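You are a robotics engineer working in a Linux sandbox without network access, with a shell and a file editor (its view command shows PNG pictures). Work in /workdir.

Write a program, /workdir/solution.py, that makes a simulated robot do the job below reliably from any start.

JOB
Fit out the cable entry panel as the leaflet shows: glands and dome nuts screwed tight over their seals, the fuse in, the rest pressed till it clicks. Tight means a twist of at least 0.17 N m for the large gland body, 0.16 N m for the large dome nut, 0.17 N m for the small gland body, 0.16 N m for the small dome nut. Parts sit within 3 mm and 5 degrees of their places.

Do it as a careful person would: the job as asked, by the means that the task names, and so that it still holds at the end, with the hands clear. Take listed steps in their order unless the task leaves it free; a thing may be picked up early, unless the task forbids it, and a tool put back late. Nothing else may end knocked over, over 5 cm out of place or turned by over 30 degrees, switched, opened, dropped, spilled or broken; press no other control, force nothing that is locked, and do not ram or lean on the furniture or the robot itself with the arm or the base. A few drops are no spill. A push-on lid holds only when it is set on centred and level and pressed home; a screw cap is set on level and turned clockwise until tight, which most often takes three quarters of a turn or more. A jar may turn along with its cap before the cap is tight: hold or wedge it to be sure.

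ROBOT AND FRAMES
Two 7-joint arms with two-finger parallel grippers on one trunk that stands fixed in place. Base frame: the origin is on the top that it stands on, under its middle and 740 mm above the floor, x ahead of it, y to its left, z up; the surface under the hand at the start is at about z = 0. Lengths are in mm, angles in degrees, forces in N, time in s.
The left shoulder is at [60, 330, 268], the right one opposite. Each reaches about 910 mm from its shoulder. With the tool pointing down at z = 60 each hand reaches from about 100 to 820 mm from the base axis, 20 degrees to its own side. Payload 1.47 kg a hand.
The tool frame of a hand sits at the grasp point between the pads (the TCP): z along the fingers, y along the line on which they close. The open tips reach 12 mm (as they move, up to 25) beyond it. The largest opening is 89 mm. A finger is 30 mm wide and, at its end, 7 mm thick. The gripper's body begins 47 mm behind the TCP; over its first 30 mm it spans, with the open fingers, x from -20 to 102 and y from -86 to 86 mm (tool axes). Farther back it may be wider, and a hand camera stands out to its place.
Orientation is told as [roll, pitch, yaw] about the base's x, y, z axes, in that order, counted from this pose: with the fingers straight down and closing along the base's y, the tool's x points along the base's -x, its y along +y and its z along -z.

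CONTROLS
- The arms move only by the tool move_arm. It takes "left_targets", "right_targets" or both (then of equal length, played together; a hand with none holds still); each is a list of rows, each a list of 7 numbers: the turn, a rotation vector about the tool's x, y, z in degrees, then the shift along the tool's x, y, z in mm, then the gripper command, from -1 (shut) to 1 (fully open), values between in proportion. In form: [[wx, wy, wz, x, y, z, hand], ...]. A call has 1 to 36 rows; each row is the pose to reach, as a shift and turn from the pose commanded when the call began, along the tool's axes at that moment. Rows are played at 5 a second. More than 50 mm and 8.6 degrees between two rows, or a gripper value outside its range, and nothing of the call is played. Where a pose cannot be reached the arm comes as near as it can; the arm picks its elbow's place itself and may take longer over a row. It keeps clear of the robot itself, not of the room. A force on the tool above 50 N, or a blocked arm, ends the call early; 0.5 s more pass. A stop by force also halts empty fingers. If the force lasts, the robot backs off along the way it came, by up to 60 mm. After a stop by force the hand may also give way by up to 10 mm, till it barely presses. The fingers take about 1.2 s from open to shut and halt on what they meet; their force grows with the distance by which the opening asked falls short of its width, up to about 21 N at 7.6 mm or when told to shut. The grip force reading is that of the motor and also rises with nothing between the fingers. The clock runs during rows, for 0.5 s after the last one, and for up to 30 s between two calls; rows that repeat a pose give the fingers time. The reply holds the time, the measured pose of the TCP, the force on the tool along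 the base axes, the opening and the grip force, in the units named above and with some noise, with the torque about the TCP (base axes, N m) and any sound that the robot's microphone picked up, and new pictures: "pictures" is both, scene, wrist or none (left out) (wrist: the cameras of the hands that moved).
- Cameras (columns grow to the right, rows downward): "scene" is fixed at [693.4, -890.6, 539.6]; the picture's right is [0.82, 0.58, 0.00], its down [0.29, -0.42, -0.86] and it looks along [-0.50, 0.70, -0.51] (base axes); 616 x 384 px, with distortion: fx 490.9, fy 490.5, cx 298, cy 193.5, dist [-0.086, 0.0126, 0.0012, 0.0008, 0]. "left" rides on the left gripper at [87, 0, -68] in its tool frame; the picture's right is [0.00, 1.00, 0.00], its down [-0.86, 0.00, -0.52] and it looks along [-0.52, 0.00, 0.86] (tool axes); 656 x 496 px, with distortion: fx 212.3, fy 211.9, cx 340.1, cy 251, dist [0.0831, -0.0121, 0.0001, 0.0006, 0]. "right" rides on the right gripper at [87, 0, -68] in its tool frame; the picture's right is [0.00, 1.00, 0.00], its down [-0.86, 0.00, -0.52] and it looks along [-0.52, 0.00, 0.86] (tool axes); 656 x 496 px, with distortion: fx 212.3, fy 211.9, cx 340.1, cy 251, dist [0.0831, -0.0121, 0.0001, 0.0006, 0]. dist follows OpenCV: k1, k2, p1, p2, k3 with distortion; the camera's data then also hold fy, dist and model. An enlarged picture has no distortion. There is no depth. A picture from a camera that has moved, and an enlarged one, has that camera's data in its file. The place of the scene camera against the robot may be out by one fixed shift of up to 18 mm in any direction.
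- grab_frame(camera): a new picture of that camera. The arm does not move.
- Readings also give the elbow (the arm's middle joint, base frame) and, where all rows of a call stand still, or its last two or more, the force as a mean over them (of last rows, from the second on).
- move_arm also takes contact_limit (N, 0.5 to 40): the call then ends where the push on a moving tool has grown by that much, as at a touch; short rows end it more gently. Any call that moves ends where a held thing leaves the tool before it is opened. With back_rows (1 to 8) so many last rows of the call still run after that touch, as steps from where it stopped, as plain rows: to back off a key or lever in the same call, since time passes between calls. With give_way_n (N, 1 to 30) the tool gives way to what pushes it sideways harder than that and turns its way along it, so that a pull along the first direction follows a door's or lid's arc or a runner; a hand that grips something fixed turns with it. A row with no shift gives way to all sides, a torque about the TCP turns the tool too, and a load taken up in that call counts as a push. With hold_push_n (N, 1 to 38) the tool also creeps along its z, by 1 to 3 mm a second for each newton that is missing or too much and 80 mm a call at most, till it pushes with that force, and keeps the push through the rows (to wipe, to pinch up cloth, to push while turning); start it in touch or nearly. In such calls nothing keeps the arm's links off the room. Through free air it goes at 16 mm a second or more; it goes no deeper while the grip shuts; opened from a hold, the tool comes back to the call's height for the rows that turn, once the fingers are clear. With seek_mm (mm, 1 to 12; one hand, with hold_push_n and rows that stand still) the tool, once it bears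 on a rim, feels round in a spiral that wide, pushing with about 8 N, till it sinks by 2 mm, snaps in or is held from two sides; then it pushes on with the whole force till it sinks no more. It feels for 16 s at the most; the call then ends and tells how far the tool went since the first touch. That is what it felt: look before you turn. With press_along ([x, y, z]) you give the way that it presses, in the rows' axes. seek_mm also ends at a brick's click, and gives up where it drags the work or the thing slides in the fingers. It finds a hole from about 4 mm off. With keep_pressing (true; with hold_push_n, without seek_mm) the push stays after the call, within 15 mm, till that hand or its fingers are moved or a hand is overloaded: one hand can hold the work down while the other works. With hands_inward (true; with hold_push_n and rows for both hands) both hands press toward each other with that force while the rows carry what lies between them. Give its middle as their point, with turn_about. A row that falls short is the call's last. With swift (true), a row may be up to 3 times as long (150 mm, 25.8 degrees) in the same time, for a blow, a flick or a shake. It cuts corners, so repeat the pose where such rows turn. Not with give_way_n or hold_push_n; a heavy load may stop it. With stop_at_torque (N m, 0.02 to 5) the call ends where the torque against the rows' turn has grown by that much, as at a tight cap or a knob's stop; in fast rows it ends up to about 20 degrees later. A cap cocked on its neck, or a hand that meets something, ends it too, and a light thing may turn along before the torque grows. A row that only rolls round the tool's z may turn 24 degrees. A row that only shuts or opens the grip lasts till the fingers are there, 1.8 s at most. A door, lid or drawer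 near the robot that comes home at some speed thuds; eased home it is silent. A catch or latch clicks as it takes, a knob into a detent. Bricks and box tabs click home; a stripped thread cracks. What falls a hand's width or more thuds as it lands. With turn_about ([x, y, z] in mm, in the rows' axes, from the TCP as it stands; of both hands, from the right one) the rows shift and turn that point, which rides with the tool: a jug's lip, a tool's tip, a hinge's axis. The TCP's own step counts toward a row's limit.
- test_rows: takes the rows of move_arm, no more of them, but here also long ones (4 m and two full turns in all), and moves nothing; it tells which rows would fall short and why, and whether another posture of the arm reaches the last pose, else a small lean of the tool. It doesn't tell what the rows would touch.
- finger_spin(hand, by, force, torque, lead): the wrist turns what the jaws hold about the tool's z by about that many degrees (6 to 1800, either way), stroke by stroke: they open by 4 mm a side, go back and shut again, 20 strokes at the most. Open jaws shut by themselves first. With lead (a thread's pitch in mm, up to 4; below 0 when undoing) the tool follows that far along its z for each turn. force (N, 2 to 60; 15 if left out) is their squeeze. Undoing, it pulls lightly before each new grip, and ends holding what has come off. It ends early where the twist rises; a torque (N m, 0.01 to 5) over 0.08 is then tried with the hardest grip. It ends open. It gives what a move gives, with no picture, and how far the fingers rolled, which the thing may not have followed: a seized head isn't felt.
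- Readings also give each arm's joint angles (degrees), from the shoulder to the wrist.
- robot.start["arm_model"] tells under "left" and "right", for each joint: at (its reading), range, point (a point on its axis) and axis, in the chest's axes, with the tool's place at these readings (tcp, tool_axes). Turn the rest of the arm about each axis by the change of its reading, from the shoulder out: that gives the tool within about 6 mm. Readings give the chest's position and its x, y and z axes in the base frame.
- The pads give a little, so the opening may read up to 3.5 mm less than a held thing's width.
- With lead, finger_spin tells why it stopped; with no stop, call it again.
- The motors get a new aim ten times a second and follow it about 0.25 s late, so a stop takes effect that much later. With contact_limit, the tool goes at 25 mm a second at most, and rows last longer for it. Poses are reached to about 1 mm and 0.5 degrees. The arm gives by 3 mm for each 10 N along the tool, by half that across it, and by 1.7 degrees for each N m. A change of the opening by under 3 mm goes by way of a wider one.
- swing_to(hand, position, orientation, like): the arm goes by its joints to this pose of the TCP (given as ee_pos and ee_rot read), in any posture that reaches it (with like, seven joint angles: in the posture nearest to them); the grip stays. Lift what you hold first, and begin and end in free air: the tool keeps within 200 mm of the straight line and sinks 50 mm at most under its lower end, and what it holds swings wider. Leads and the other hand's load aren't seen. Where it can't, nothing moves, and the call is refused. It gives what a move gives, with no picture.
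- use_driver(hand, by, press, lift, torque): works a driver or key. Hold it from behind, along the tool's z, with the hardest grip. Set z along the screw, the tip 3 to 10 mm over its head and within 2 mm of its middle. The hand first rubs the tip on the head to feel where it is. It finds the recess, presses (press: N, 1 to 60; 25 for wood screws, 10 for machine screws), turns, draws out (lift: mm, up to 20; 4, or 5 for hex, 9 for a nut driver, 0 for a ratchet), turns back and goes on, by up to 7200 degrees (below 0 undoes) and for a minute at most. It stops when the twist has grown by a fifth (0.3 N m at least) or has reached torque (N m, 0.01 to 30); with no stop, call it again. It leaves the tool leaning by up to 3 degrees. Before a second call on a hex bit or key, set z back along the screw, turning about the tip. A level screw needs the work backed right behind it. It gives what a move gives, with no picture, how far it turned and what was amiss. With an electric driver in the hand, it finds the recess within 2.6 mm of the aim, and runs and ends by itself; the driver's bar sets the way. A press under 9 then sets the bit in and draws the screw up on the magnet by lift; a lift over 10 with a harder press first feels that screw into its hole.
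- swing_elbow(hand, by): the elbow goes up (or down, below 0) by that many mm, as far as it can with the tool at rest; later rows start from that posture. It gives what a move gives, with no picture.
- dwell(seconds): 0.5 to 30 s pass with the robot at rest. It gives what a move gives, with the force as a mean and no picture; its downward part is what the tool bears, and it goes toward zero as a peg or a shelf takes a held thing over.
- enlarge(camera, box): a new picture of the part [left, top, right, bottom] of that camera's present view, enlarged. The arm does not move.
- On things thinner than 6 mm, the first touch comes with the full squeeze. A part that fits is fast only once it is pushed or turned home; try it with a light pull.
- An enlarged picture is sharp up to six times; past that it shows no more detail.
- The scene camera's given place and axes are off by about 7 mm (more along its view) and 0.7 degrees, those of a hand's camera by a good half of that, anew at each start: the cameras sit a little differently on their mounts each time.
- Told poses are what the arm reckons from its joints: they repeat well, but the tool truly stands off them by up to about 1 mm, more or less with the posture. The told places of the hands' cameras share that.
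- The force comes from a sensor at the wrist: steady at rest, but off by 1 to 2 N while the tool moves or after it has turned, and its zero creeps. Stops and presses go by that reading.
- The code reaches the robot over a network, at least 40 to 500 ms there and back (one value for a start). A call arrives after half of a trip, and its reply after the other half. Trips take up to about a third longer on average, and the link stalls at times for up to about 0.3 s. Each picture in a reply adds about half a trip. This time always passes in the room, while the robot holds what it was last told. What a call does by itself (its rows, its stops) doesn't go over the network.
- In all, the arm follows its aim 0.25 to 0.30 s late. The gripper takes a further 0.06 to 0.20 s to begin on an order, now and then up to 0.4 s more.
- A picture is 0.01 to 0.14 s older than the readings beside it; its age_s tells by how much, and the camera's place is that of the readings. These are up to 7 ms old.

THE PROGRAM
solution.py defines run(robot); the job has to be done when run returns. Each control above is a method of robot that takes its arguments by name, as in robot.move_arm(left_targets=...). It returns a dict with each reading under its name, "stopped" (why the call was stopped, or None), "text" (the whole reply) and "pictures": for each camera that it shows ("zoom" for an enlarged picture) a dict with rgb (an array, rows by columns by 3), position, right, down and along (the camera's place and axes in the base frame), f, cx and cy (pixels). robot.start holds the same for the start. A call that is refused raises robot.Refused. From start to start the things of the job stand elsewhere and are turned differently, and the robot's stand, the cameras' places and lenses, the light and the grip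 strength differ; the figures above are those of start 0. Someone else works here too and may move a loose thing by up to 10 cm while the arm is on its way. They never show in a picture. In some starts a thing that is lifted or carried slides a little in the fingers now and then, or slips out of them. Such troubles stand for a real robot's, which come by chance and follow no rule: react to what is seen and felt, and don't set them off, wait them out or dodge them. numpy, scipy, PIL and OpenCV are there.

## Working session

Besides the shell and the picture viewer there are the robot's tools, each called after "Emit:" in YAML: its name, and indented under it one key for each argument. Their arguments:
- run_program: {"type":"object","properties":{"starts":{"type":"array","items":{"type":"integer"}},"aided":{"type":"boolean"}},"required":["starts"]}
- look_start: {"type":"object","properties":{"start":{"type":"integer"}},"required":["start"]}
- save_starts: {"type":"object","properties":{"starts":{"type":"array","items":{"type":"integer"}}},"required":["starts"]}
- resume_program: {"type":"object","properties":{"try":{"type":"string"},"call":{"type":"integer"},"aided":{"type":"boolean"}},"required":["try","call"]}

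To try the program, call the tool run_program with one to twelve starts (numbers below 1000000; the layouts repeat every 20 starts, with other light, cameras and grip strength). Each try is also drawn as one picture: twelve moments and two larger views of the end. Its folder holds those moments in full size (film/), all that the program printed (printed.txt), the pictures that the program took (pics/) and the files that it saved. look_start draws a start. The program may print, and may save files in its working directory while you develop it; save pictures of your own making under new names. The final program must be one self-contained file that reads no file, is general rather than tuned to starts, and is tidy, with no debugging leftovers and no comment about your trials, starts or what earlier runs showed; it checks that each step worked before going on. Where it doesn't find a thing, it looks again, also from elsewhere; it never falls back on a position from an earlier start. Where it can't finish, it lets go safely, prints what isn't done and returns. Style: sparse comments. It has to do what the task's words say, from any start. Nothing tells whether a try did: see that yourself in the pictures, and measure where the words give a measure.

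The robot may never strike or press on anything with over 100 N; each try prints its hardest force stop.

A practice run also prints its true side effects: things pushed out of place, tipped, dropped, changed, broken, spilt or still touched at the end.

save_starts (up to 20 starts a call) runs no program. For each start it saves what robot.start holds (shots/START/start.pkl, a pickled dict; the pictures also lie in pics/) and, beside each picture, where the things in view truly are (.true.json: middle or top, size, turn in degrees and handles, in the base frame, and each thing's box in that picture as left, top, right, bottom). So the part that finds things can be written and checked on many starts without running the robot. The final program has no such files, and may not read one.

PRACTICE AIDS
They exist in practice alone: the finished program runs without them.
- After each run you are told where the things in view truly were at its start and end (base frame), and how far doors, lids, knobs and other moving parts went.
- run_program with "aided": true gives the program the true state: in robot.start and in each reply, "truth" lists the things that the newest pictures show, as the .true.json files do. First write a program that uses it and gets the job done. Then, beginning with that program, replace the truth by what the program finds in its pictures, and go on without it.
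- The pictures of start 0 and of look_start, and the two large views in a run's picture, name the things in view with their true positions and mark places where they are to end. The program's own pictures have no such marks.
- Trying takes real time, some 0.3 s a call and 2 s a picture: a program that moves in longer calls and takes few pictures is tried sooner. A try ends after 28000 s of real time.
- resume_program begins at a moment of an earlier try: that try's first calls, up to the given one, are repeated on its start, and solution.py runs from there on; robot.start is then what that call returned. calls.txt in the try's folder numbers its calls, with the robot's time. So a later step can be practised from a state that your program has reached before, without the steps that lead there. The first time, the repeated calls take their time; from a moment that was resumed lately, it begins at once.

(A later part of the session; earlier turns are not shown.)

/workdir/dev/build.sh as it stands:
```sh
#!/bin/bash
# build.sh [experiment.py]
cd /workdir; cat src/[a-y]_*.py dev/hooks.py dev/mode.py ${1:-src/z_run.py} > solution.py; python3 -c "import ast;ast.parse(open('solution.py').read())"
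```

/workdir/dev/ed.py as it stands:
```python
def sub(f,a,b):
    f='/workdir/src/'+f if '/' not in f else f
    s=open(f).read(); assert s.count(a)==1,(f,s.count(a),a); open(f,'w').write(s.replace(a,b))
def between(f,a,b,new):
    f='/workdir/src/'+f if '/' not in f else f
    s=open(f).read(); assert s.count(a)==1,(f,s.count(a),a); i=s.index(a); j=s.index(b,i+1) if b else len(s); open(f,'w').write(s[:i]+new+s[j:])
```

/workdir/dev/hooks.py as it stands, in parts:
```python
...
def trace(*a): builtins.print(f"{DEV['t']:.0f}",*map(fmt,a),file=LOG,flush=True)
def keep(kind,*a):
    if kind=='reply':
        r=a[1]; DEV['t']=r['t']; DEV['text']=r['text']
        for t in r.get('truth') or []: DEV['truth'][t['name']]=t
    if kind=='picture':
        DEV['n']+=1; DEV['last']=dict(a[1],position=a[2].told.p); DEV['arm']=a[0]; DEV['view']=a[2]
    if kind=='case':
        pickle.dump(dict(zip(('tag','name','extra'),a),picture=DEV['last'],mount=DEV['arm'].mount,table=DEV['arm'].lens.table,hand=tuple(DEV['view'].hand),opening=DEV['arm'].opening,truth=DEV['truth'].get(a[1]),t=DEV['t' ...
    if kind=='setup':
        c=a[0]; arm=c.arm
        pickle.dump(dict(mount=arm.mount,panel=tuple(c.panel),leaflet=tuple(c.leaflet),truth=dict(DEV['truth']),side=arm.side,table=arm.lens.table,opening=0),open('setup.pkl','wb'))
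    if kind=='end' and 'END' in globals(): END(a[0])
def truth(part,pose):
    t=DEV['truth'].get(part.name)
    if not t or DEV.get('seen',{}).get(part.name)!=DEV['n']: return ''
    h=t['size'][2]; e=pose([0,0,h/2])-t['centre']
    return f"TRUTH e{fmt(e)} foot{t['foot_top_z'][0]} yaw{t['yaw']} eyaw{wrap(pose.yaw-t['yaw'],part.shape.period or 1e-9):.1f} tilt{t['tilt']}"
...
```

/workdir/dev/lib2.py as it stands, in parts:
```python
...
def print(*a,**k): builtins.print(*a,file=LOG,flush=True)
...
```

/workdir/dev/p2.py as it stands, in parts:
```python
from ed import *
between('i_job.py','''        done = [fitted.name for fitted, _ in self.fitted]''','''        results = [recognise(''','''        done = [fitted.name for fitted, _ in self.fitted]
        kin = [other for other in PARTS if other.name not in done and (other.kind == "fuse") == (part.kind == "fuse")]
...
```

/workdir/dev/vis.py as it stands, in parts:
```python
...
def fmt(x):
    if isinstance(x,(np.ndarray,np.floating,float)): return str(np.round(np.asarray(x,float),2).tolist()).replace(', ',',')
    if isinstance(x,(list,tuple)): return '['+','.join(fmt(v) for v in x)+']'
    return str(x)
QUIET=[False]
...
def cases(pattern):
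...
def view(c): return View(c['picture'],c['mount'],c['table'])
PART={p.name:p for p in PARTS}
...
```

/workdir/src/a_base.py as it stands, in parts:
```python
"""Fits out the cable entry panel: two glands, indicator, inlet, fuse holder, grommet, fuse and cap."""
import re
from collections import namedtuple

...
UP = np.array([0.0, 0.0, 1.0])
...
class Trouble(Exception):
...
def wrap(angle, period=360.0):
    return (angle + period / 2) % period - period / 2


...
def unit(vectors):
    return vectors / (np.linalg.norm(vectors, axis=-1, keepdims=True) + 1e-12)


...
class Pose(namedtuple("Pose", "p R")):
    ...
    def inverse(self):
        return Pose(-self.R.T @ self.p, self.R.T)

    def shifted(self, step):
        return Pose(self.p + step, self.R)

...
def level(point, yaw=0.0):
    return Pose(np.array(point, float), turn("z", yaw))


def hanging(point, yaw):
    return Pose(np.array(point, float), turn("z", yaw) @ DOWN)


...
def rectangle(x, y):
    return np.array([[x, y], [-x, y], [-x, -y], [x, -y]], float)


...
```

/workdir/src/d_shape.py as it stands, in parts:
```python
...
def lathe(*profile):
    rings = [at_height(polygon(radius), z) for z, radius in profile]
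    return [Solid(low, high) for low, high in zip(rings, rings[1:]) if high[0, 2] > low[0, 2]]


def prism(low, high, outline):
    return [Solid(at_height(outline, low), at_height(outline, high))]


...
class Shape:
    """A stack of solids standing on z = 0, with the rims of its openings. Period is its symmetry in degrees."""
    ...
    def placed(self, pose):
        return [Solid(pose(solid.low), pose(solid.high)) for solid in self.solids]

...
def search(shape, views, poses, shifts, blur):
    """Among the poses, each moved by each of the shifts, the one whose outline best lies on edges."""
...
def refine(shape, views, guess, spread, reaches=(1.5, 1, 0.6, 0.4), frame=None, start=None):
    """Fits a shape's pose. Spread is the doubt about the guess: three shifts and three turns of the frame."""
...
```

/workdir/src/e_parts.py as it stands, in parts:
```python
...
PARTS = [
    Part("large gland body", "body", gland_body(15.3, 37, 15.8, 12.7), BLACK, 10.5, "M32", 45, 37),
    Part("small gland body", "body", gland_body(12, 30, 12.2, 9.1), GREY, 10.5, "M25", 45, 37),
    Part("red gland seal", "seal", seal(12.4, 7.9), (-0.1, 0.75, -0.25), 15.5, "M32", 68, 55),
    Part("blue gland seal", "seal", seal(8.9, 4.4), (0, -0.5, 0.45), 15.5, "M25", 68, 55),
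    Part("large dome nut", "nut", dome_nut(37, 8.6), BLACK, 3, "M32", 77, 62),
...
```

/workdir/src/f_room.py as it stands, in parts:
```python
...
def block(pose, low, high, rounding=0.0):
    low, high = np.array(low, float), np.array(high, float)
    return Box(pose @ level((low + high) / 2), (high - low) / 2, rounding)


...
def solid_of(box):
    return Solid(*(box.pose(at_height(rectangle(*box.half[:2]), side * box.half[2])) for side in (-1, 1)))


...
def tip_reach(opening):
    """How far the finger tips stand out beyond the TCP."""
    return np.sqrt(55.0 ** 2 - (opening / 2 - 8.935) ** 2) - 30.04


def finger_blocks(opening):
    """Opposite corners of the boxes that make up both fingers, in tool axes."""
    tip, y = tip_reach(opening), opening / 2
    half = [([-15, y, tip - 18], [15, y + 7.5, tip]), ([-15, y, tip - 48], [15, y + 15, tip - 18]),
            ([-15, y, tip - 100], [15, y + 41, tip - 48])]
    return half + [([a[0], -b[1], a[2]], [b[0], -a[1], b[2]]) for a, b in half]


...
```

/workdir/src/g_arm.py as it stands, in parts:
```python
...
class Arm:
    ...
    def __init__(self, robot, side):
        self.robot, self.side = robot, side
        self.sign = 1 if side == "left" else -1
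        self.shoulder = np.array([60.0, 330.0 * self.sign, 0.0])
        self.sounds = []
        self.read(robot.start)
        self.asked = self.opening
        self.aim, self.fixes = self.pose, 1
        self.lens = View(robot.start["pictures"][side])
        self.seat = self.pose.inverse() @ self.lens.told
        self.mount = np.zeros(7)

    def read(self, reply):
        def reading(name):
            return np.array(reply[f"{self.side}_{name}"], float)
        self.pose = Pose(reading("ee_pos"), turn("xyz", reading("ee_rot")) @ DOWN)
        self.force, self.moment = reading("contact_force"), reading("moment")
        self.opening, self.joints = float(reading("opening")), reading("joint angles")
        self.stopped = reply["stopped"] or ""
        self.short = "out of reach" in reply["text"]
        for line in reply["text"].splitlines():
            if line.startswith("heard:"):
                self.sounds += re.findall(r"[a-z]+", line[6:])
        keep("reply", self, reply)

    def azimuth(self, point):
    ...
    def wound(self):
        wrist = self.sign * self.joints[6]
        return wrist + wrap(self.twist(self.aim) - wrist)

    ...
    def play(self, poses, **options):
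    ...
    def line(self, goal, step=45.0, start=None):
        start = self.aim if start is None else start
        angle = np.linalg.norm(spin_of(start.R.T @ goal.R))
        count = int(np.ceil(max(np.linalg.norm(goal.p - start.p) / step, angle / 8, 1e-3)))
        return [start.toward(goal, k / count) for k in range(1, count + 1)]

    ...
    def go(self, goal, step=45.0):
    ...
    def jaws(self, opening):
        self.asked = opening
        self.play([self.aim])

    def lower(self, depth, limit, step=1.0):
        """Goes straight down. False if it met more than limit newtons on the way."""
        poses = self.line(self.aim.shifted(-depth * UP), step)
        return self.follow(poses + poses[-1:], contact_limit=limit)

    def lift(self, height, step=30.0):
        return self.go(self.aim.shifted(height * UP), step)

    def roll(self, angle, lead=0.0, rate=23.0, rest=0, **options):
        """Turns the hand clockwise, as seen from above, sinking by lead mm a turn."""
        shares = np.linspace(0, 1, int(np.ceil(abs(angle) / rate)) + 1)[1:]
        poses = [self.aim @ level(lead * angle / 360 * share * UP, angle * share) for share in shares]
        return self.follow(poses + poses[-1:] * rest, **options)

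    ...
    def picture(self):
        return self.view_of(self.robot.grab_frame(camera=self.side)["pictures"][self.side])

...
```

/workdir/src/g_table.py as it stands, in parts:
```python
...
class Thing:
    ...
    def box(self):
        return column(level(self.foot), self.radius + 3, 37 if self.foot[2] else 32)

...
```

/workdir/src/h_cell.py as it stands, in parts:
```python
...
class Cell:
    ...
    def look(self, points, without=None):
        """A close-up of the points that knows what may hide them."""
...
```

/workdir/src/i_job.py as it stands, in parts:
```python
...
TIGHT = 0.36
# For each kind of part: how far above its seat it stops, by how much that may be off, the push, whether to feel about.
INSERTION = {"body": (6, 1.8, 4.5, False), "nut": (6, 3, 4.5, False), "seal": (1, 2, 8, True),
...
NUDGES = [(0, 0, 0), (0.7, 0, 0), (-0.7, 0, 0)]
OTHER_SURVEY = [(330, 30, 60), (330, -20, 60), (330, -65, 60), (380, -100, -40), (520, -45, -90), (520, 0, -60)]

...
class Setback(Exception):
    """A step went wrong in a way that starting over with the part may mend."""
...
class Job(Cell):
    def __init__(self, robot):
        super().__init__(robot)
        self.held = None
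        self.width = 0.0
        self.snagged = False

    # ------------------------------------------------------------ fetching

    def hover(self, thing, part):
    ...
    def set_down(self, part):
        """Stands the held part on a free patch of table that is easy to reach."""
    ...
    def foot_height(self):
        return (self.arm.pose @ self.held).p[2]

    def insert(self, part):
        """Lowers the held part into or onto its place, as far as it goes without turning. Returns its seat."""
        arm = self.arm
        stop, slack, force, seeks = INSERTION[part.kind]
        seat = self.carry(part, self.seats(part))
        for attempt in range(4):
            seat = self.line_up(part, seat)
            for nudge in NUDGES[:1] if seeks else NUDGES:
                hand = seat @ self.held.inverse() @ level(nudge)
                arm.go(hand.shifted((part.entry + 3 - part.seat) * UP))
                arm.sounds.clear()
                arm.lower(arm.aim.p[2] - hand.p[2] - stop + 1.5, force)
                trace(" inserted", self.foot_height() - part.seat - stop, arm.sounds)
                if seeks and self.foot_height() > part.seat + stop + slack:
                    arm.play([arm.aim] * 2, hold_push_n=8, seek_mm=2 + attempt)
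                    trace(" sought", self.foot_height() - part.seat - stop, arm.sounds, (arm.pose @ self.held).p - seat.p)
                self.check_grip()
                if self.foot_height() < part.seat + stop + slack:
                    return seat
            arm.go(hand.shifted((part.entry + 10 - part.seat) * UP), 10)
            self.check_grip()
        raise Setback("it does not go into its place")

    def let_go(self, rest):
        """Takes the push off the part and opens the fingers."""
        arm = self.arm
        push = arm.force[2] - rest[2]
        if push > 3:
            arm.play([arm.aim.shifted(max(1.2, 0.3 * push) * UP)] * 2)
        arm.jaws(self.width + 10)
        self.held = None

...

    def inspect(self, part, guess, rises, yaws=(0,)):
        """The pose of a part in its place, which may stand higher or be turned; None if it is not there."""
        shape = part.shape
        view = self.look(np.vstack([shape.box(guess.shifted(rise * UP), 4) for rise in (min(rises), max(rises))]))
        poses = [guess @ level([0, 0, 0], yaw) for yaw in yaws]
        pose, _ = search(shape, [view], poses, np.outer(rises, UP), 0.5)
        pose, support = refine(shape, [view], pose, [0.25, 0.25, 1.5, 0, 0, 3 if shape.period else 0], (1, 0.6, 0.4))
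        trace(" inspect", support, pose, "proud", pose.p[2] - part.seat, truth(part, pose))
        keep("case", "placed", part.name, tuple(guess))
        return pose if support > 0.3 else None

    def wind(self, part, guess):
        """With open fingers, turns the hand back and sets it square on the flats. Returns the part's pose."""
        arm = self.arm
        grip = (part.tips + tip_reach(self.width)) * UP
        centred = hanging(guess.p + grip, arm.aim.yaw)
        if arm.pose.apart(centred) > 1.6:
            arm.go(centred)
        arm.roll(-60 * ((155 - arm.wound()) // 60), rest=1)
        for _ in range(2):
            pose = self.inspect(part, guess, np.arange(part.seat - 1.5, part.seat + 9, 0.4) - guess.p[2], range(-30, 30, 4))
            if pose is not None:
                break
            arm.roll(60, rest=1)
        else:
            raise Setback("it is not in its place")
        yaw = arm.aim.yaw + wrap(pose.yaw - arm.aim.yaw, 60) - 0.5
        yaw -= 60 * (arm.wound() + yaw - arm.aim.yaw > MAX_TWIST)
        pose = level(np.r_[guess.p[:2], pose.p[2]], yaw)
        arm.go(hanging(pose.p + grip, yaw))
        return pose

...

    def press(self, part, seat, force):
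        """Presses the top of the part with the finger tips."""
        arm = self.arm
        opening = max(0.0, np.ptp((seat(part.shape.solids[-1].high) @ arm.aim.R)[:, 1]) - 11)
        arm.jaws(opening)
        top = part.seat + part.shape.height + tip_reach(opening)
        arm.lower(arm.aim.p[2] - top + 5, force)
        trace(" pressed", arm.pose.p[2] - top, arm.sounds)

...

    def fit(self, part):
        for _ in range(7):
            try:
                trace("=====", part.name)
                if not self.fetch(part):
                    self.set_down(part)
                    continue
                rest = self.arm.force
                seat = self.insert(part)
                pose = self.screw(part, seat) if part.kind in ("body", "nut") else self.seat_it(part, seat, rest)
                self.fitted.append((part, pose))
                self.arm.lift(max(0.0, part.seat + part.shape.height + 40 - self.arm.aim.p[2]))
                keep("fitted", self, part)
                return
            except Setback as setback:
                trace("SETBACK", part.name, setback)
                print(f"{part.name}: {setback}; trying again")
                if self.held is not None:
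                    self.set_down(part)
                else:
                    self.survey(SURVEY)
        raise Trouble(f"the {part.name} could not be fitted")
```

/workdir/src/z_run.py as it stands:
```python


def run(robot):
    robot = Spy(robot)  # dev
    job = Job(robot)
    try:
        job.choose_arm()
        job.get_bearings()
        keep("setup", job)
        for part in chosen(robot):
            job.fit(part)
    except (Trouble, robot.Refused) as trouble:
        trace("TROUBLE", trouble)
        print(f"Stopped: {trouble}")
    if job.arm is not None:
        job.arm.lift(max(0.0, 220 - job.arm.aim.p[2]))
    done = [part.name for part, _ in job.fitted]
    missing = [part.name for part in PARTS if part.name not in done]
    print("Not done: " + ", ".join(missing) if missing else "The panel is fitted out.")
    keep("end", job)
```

View /workdir/v/a.png

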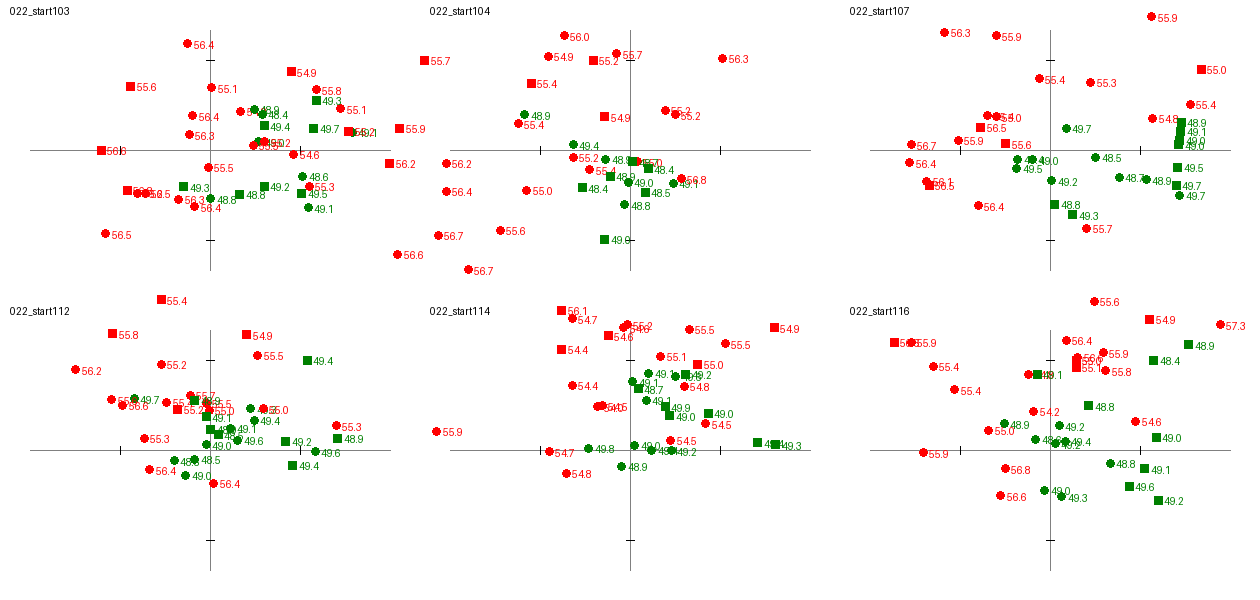

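```bash
cd /workdir; for s in 103 104 107 112 114 116; do echo "== $s"; grep -E "^[0-9]+ +X.*(snap|pop|50 N)" runs/022_start$s/log.txt | cut -c1-130; done; grep -B1 -A1 "50 N" runs/022_start107/log.txt | cut -c1-330; awk '/===== fuse holder/{f=1} /===== fuse$/{f=0} f' runs/022_start107/log.txt | tail -9 | cut -c1-200
```

```text
== 103
365 X hold8 z 1.47 xy [0.84,-0.33] F [-1.3,-1.3,8.3] o 0.0 [snap] 
372 X hold17 z 1.27 xy [1.44,0.17] F [-4.6,0.1,17.9] o 0.0 [pop] 
== 104
305 X hold8 z 1.17 xy [0.43,0.46] F [-0.4,-1.1,7.1] o 0.0 [snap] 
313 X hold22 z 0.67 xy [0.93,0.86] F [-3.3,-3.7,24.8] o 0.0 [pop] 
== 107
301 X hold10 z 0.77 xy [0.29,-0.13] F [0.1,1.4,9.7] o 0.0 [snap] 
306 X hold22 z 0.37 xy [0.69,-0.63] F [-2.3,2.9,25.7] o 0.0 [pop] 
== 112
348 X hold6 z 0.77 xy [0.77,0.4] F [-0.6,0.1,6.6] o 0.0 [snap] 
356 X hold17 z 0.47 xy [0.97,0.8] F [-0.8,-2.3,16.6] o 0.0 [pop] 
== 114
303 X hold8 z 0.67 xy [0.16,0.13] F [0.1,1.5,7.8] o 0.0 [snap] 
311 X hold22 z 0.27 xy [0.36,-0.27] F [-2.8,3.4,22.7] o 0.0 [pop] 
== 116
379 X hold8 z 0.67 xy [0.13,-0.51] F [-2.3,2.1,10.5] o 0.0 [snap] 
429 X hold10 z 0.67 xy [1.03,-0.31] F [-1.2,2.4,10.0] o 0.0 [pop] 
314 X touch slant0.25 z 2.27 xy [0.19,-0.23] F [0.5,0.5,1.0] o 0.0 [] stopped in row 4 (left hand): the force on the tool changed 
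316    move 6 {hold_push_n:6,press_along:[0.12,-0.21,0.97]} p[249.2,193.4,95.0] e[0.77,1.13,-0.81] yaw263.6 F[0.1,0.1,0.1] M0.00 o0.0 q7 96.3 stopped in row 4 (: the force on the tool passed its limit at 50 N (the readings 
316 X hold6 z 1.47 xy [0.69,1.27] F [0.5,0.2,0.1] o 0.0 [] stopped in row 4 (left hand): the force on the tool passed i
364    move 6 {hold_push_n:22,press_along:[0.18,-0.32,0.93]} p[248.5,191.6,93.8] e[0.1,-0.3,-0.2] yaw263.5 F[-1.3,2.9,25.0] M0.00 o0.0 q7 96.6  
364 X hold22 z 0.27 xy [-0.01,-0.53] F [-1.1,2.8,24.7] o 0.0 [] 
365    move 3  p[246.1,193.5,95.5] e[-2.4,1.9,-8.3] yaw263.6 F[1.7,-1.3,4.3] M0.01 o0.0 q7 96.6  
366    move 3  p[247.5,193.0,101.6] e[-1.0,1.4,-2.2] yaw263.7 F[0.6,-0.1,-0.1] M0.00 o0.0 q7 96.8  
367    move 2  p[248.3,191.2,104.1] e[-0.2,-0.4,0.3] yaw263.7 F[-0.1,-0.1,0.1] M0.00 o0.0 q7 97.0  
367 X up z 10.57 xy [-0.21,-0.93] F [0.1,-0.2,-0.2] o 0.0 [] 
368    move 2  p[248.8,192.3,107.0] e[0.29,0.17,-0.53] yaw263.7 F[0.1,-0.2,-0.1] M0.00 o0.0 q7 96.7  
368  inspect 0.83 <[248.71,192.17,58.16] y23.8 t0.0> proud 2.16 
370    move 3  p[248.6,192.1,167.8] e[-0.01,-0.09,0.45] yaw263.7 F[0.5,-0.4,-0.3] M0.00 o0.0 q7 97.2  
```

```bash
cd /workdir; grep -h " Y " runs/022_*/log.txt | grep -c "pop\|snap"; for f in runs/02[02]_*/log.txt; do awk '/=====/{n=$3"_"$4"_"$5} n!~/body|nut/&&/ inspect/{for(i=1;i<=NF;i++) if($i=="proud") printf "%s %.1f(%.2f)\n",n,$(i+1),$3}' $f; done | grep -v cap | sort | awk '{a[$1]=a[$1]" "$2} END{for(k in a) print k,substr(a[k],1,330)}'; grep -h "inspect" runs/022_*/log.txt | wc -l
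python3 - <<'E'
import sys; sys.path.insert(0,'dev')
from vis import *
QUIET[0]=True
cs=[c for c in cases('02[02]_*') if c['tag']=='held' and c['name']=='fuse']
seen=set()
for c in cs:
    if c['run'] in seen: continue
    seen.add(c['run'])
    v=view(c); base=Pose(*c['extra'][1]); held=c['hand']@Pose(*c['extra'][0])
    v.screens=[solid_of(block(c['hand'],*k)) for k in finger_blocks(c['opening'])]+PART['fuse'].shape.placed(held)+prism(0,44.4,rectangle(900,900))
    row=[]
    for h,rim in ((30.7,30.2),(31.3,30.8),(31.3,30.2),(32,31)):
        sh=Shape(lathe((0,6.3),(20,6.3),(20,10),(h,10)),[(rim,3.4)])
        f,s=refine(sh,[v],base,[.5,.5,0,0,0,0],(1,.6,.4)); row.append(f"{fmt((c['hand'].R.T@(f.p-base.p))[:2])}{s:.2f}")
    print(c['run'],*row)
E
```

```text
216
blue_gland_seal  -0.8(0.69) 0.4(0.71) 0.4(0.73) 0.6(0.73) 0.7(0.72) 0.9(0.75) 1.0(0.74) 1.2(0.39) 1.3(0.70) 1.4(0.38)
green_indicator_  -0.3(0.40) -0.8(0.60) 0.6(0.60) 0.7(0.61) 1.1(0.53) 1.1(0.64) 1.3(0.57) 1.3(0.58)
red_gland_seal  0.5(0.72) 0.6(0.68) 0.7(0.73) 0.8(0.68) 0.8(0.73) 0.8(0.75) 0.9(0.74) 1.0(0.72) 1.3(0.43) 1.3(0.71)
white_grommet_  -0.4(0.65) 0.4(0.81) 0.4(0.87) 0.7(0.85) 1.0(0.91) 1.1(0.87) 1.2(0.82)
fuse_holder_  -0.2(0.88) -0.2(0.90) -0.3(0.90) -0.4(0.78) -0.4(0.86) -0.5(0.90) -0.9(0.78) 0.1(0.97) 0.2(0.90) 0.2(0.94) 0.2(0.94) 0.2(0.96) 0.3(0.94) 0.5(0.95) 0.6(0.96) 0.6(0.96) 0.7(0.62) 0.7(0.86) 0.7(0.94) 0.7(0.94) 0.7(0.94) 0.8(0.93) 0.8(0.97) 0.9(0.72) 0.9(0.73) 1.0(0.48) 1.0(0.71) 1.0(0.97) 1.1(0.73) 1.1(0.94) 1.2(0.71) 1.3(0.87) 1.
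mains_inlet_  -0.1(0.72) -0.3(0.67) -0.4(0.80) -0.5(0.79) 0.2(0.76) 0.4(0.64) 0.6(0.68)
fuse__  -0.3(0.83) 0.1(0.89) 0.2(0.91) 0.2(0.92) 0.6(0.88) 0.7(0.85) 0.7(0.91)
42
020_start100 [-0.3,-0.16]0.96 [0.07,-0.16]0.86 [-0.31,-0.17]0.79 [0.18,-0.16]0.70
020_start102 [-0.52,-0.17]0.93 [-0.16,-0.16]0.80 [-0.52,-0.16]0.79 [-0.04,-0.16]0.65
020_start103 [-0.09,0.32]0.97 [0.3,0.32]0.85 [-0.11,0.31]0.78 [0.4,0.31]0.67
020_start104 [-0.27,0.28]0.91 [0.12,0.27]0.78 [-0.29,0.28]0.72 [0.24,0.27]0.60
020_start106 [-0.18,0.16]0.92 [0.26,0.13]0.74 [-0.21,0.16]0.74 [0.4,0.14]0.59
020_start107 [-0.0,0.56]0.92 [0.38,0.55]0.81 [-0.01,0.55]0.74 [0.5,0.54]0.63
020_start110 [-0.28,-0.06]0.95 [0.14,-0.06]0.82 [-0.3,-0.06]0.77 [0.25,-0.06]0.62
022_start103 [0.01,-0.42]0.97 [0.39,-0.43]0.88 [0.01,-0.42]0.82 [0.5,-0.42]0.71
022_start104 [-0.27,0.39]0.96 [0.11,0.39]0.88 [-0.28,0.4]0.79 [0.22,0.39]0.70
022_start107 [0.01,-0.22]0.96 [0.39,-0.23]0.87 [-0.0,-0.22]0.81 [0.5,-0.22]0.71
022_start112 [-0.3,0.12]0.97 [0.11,0.12]0.87 [-0.31,0.12]0.80 [0.23,0.11]0.69
022_start114 [-0.3,0.07]0.97 [0.09,0.07]0.86 [-0.31,0.07]0.81 [0.21,0.07]0.70
022_start116 [-0.5,0.61]0.97 [-0.13,0.61]0.88 [-0.49,0.61]0.82 [-0.0,0.6]0.72
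```

```bash
cd /workdir/dev && python3 - <<'E'
from ed import *
between('i_job.py','# For each kind of part: how far','OTHER_SURVEY =','''# For each kind of part: how far above its seat it stops, by how much that may be off, the push, and the shifts
# along the tool's x at which it is tried. Those with a single try are felt into place instead.
INSERTION = {"body": (6, 1.8, 4.5, (0, 0.7, -0.7)), "nut": (6, 3, 4.5, (0, 0.7, -0.7)),
             "seal": (1, 2, 8, (0,)), "snap": (0, 2.5, 8, (0,)),
             "fuse": (2.5, 3, 7, (0.4, 1.1, -0.3)), "cap": (1.3, 2.5, 4, (0, 0.7, -0.7))}
''')
sub('i_job.py','stop, slack, force, seeks = INSERTION','stop, slack, force, shifts = INSERTION')
sub('i_job.py','''            for nudge in NUDGES[:1] if seeks else NUDGES:
                hand = seat @ self.held.inverse() @ level(nudge)
''','''            for shift in shifts:
                hand = seat @ self.held.inverse() @ level([shift, 0, 0])
''')
sub('i_job.py','''                arm.sounds.clear()
''','')
sub('i_job.py','if seeks and self.foot_height()','if len(shifts) == 1 and self.foot_height()')
sub('i_job.py','''trace(" inserted", self.foot_height() - part.seat - stop, arm.sounds)''','''trace(" inserted", self.foot_height() - part.seat - stop, arm.clicks)''')
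sub('i_job.py','''part.seat - stop, arm.sounds, (arm''','''part.seat - stop, arm.clicks, (arm''')
sub('i_job.py','if push > 3:','if push > 6:')
sub('i_job.py','''        self.snagged = False
''','''        self.snagged = False
        self.clicks = 0
        self.doubts = []
''')
sub('g_arm.py','''        self.sounds = []
''','''        self.snaps = self.pops = 0
''')
sub('g_arm.py','''                self.sounds += re.findall(r"[a-z]+", line[6:])
        keep("reply", self, reply)
''','''                self.snaps += line.count("snap")
                self.pops += line.count("pop")
        keep("reply", self, reply)

    @property
    def clicks(self):
        """How many catches have been heard to take and not to come loose again."""
        return self.snaps - self.pops
''')
sub('a_base.py','import re\n','')
between('i_job.py','    def press(','    def fit(','''    def press(self, part, pose, forces, opening=0.0):
        """Presses the part down with the finger tips, harder each time, until a click is heard."""
        arm, snaps = self.arm, self.arm.snaps
        arm.go(hanging(pose([0, 0, part.shape.height + tip_reach(opening) + 4]), arm.aim.yaw), 15)
        arm.jaws(opening)
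        arm.lower(pose.p[2] - part.seat + 7.5, 4)
        # The arm gives outward as it pushes, so the push leans toward the shoulder.
        way = unit(0.28 * unit((arm.shoulder - pose.p) * [1, 1, 0]) - UP)
        for force in forces:
            if arm.snaps > snaps or not arm.play([arm.aim] * 5, hold_push_n=force, press_along=(way @ arm.aim.R).tolist()):
                break
        trace(" pressed", part.name, force, arm.snaps, arm.pops)
        arm.go(arm.aim.shifted(-10 * way), 5)
        arm.jaws(self.width + 10)

    def seat_it(self, part, seat, rest):
        """Lets go of a part that is pushed in, and presses it until it is seen and heard to be home."""
        arm, latches = self.arm, part.kind in ("snap", "cap")
        self.let_go(rest)
        above = hanging(seat([0, 0, part.shape.height + 14 + tip_reach(0)]), arm.aim.yaw)
        for forces in ((7, 9, 11), (9, 11, 13), (10, 13, 16), (12, 16, 21), None):
            arm.go(above, 15)
            pose = self.inspect(part, seat, np.arange(-1.2, 10, 0.4))
            proud = pose.p[2] - part.seat
            if proud < 3 and arm.clicks > self.clicks if latches else proud < 1.6:
                break
            if forces is None:
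                if proud > 2.5:
                    raise Trouble(f"the {part.name} does not go home")
                self.doubts += [f"the {part.name} was not heard to click home"] if latches else []
                break
            self.press(part, pose, forces)
            if part.kind == "cap" and arm.pops and arm.clicks <= self.clicks:
                # The holder under the cap has come loose, and only takes again when it is pressed itself.
                holder, base = next(item for item in self.fitted if item[0].hole == part.hole)
                self.press(holder, base, forces, self.width + 0.6)
        self.clicks = arm.clicks if latches else self.clicks
        return seat

''')
between('i_job.py','    def inspect(','    def wind(','''    def inspect(self, part, guess, rises, yaws=(0,)):
        """The pose of a part in its place, which may stand higher or be turned. It is looked at from up to three sides."""
        arm, shape = self.arm, part.shape
        for _ in range(3):
            view = self.look(np.vstack([shape.box(guess.shifted(rise * UP), 4) for rise in (min(rises), max(rises))]))
            poses = [guess @ level([0, 0, 0], yaw) for yaw in yaws]
            pose, _ = search(shape, [view], poses, np.outer(rises, UP), 0.5)
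            pose, support = refine(shape, [view], pose, [0.3, 0.3, 1.5, 0, 0, 3 if shape.period else 0], (1, 0.6, 0.4))
            trace(" inspect", support, pose, "proud", pose.p[2] - part.seat, truth(part, pose))
            keep("case", "placed", part.name, tuple(guess))
            if support > 0.3:
                return pose
            arm.roll(60 * np.sign(arm.wound()), rest=1)
        raise Setback("it is not in its place")

''')
between('i_job.py','''        for _ in range(2):
            pose = self.inspect(''','        yaw = arm.aim.yaw + wrap(pose.yaw','''        pose = self.inspect(part, guess, np.arange(-1.5, 9, 0.4) + part.seat - guess.p[2], range(-30, 30, 4))
''')
between('z_run.py','    except (Trouble','''    keep("end"''','''    except (Trouble, robot.Refused) as trouble:
        trace("TROUBLE", trouble)
        print(f"Stopped: {trouble}")
    try:
        job.withdraw()
    except (Trouble, robot.Refused) as trouble:
        print(f"While withdrawing: {trouble}")
    done = [part.name for part, _ in job.fitted]
    missing = [f"the {part.name} is not fitted" for part in PARTS if part.name not in done] + job.doubts
    print("Not done: " + "; ".join(missing) if missing else "The panel is fitted out.")
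''')
sub('i_job.py','''        raise Trouble(f"the {part.name} could not be fitted")
''','''        raise Trouble(f"the {part.name} could not be fitted")

    def withdraw(self):
        """Puts down whatever is still in the fingers and lifts the hand clear."""
        if self.held is not None:
            self.set_down(self.part)
        if self.arm is not None:
            self.arm.lift(max(0.0, 220 - self.arm.aim.p[2]))
''')
sub('i_job.py','''        self.held = None
        self.width = 0.0
''','''        self.part = self.held = None
        self.width = 0.0
''')
sub('i_job.py','''    def fit(self, part):
''','''    def fit(self, part):
        self.part = part
''')
sub('/workdir/dev/hooks.py',"""    if kind=='end' and""","""    if kind=='fitted' and a[1].kind in('body','nut') and DEV['truth']:
        a[0].arm.picture(); trace(' YAWS',{n[:9]:t['yaw'] for n,t in DEV['truth'].items() if 'body' in n or 'nut' in n})
    if kind=='end' and""")
E
./build.sh && sed -n '/def seat_it/,/def fit/p' ../src/i_job.py | head -5; grep -n "re\.\(find\|match\)\|sounds" ../src/*.py
```

```text
    def seat_it(self, part, seat, rest):
        """Lets go of a part that is pushed in, and presses it until it is seen and heard to be home."""
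        arm, latches = self.arm, part.kind in ("snap", "cap")
        self.let_go(rest)
        above = hanging(seat([0, 0, part.shape.height + 14 + tip_reach(0)]), arm.aim.yaw)
```

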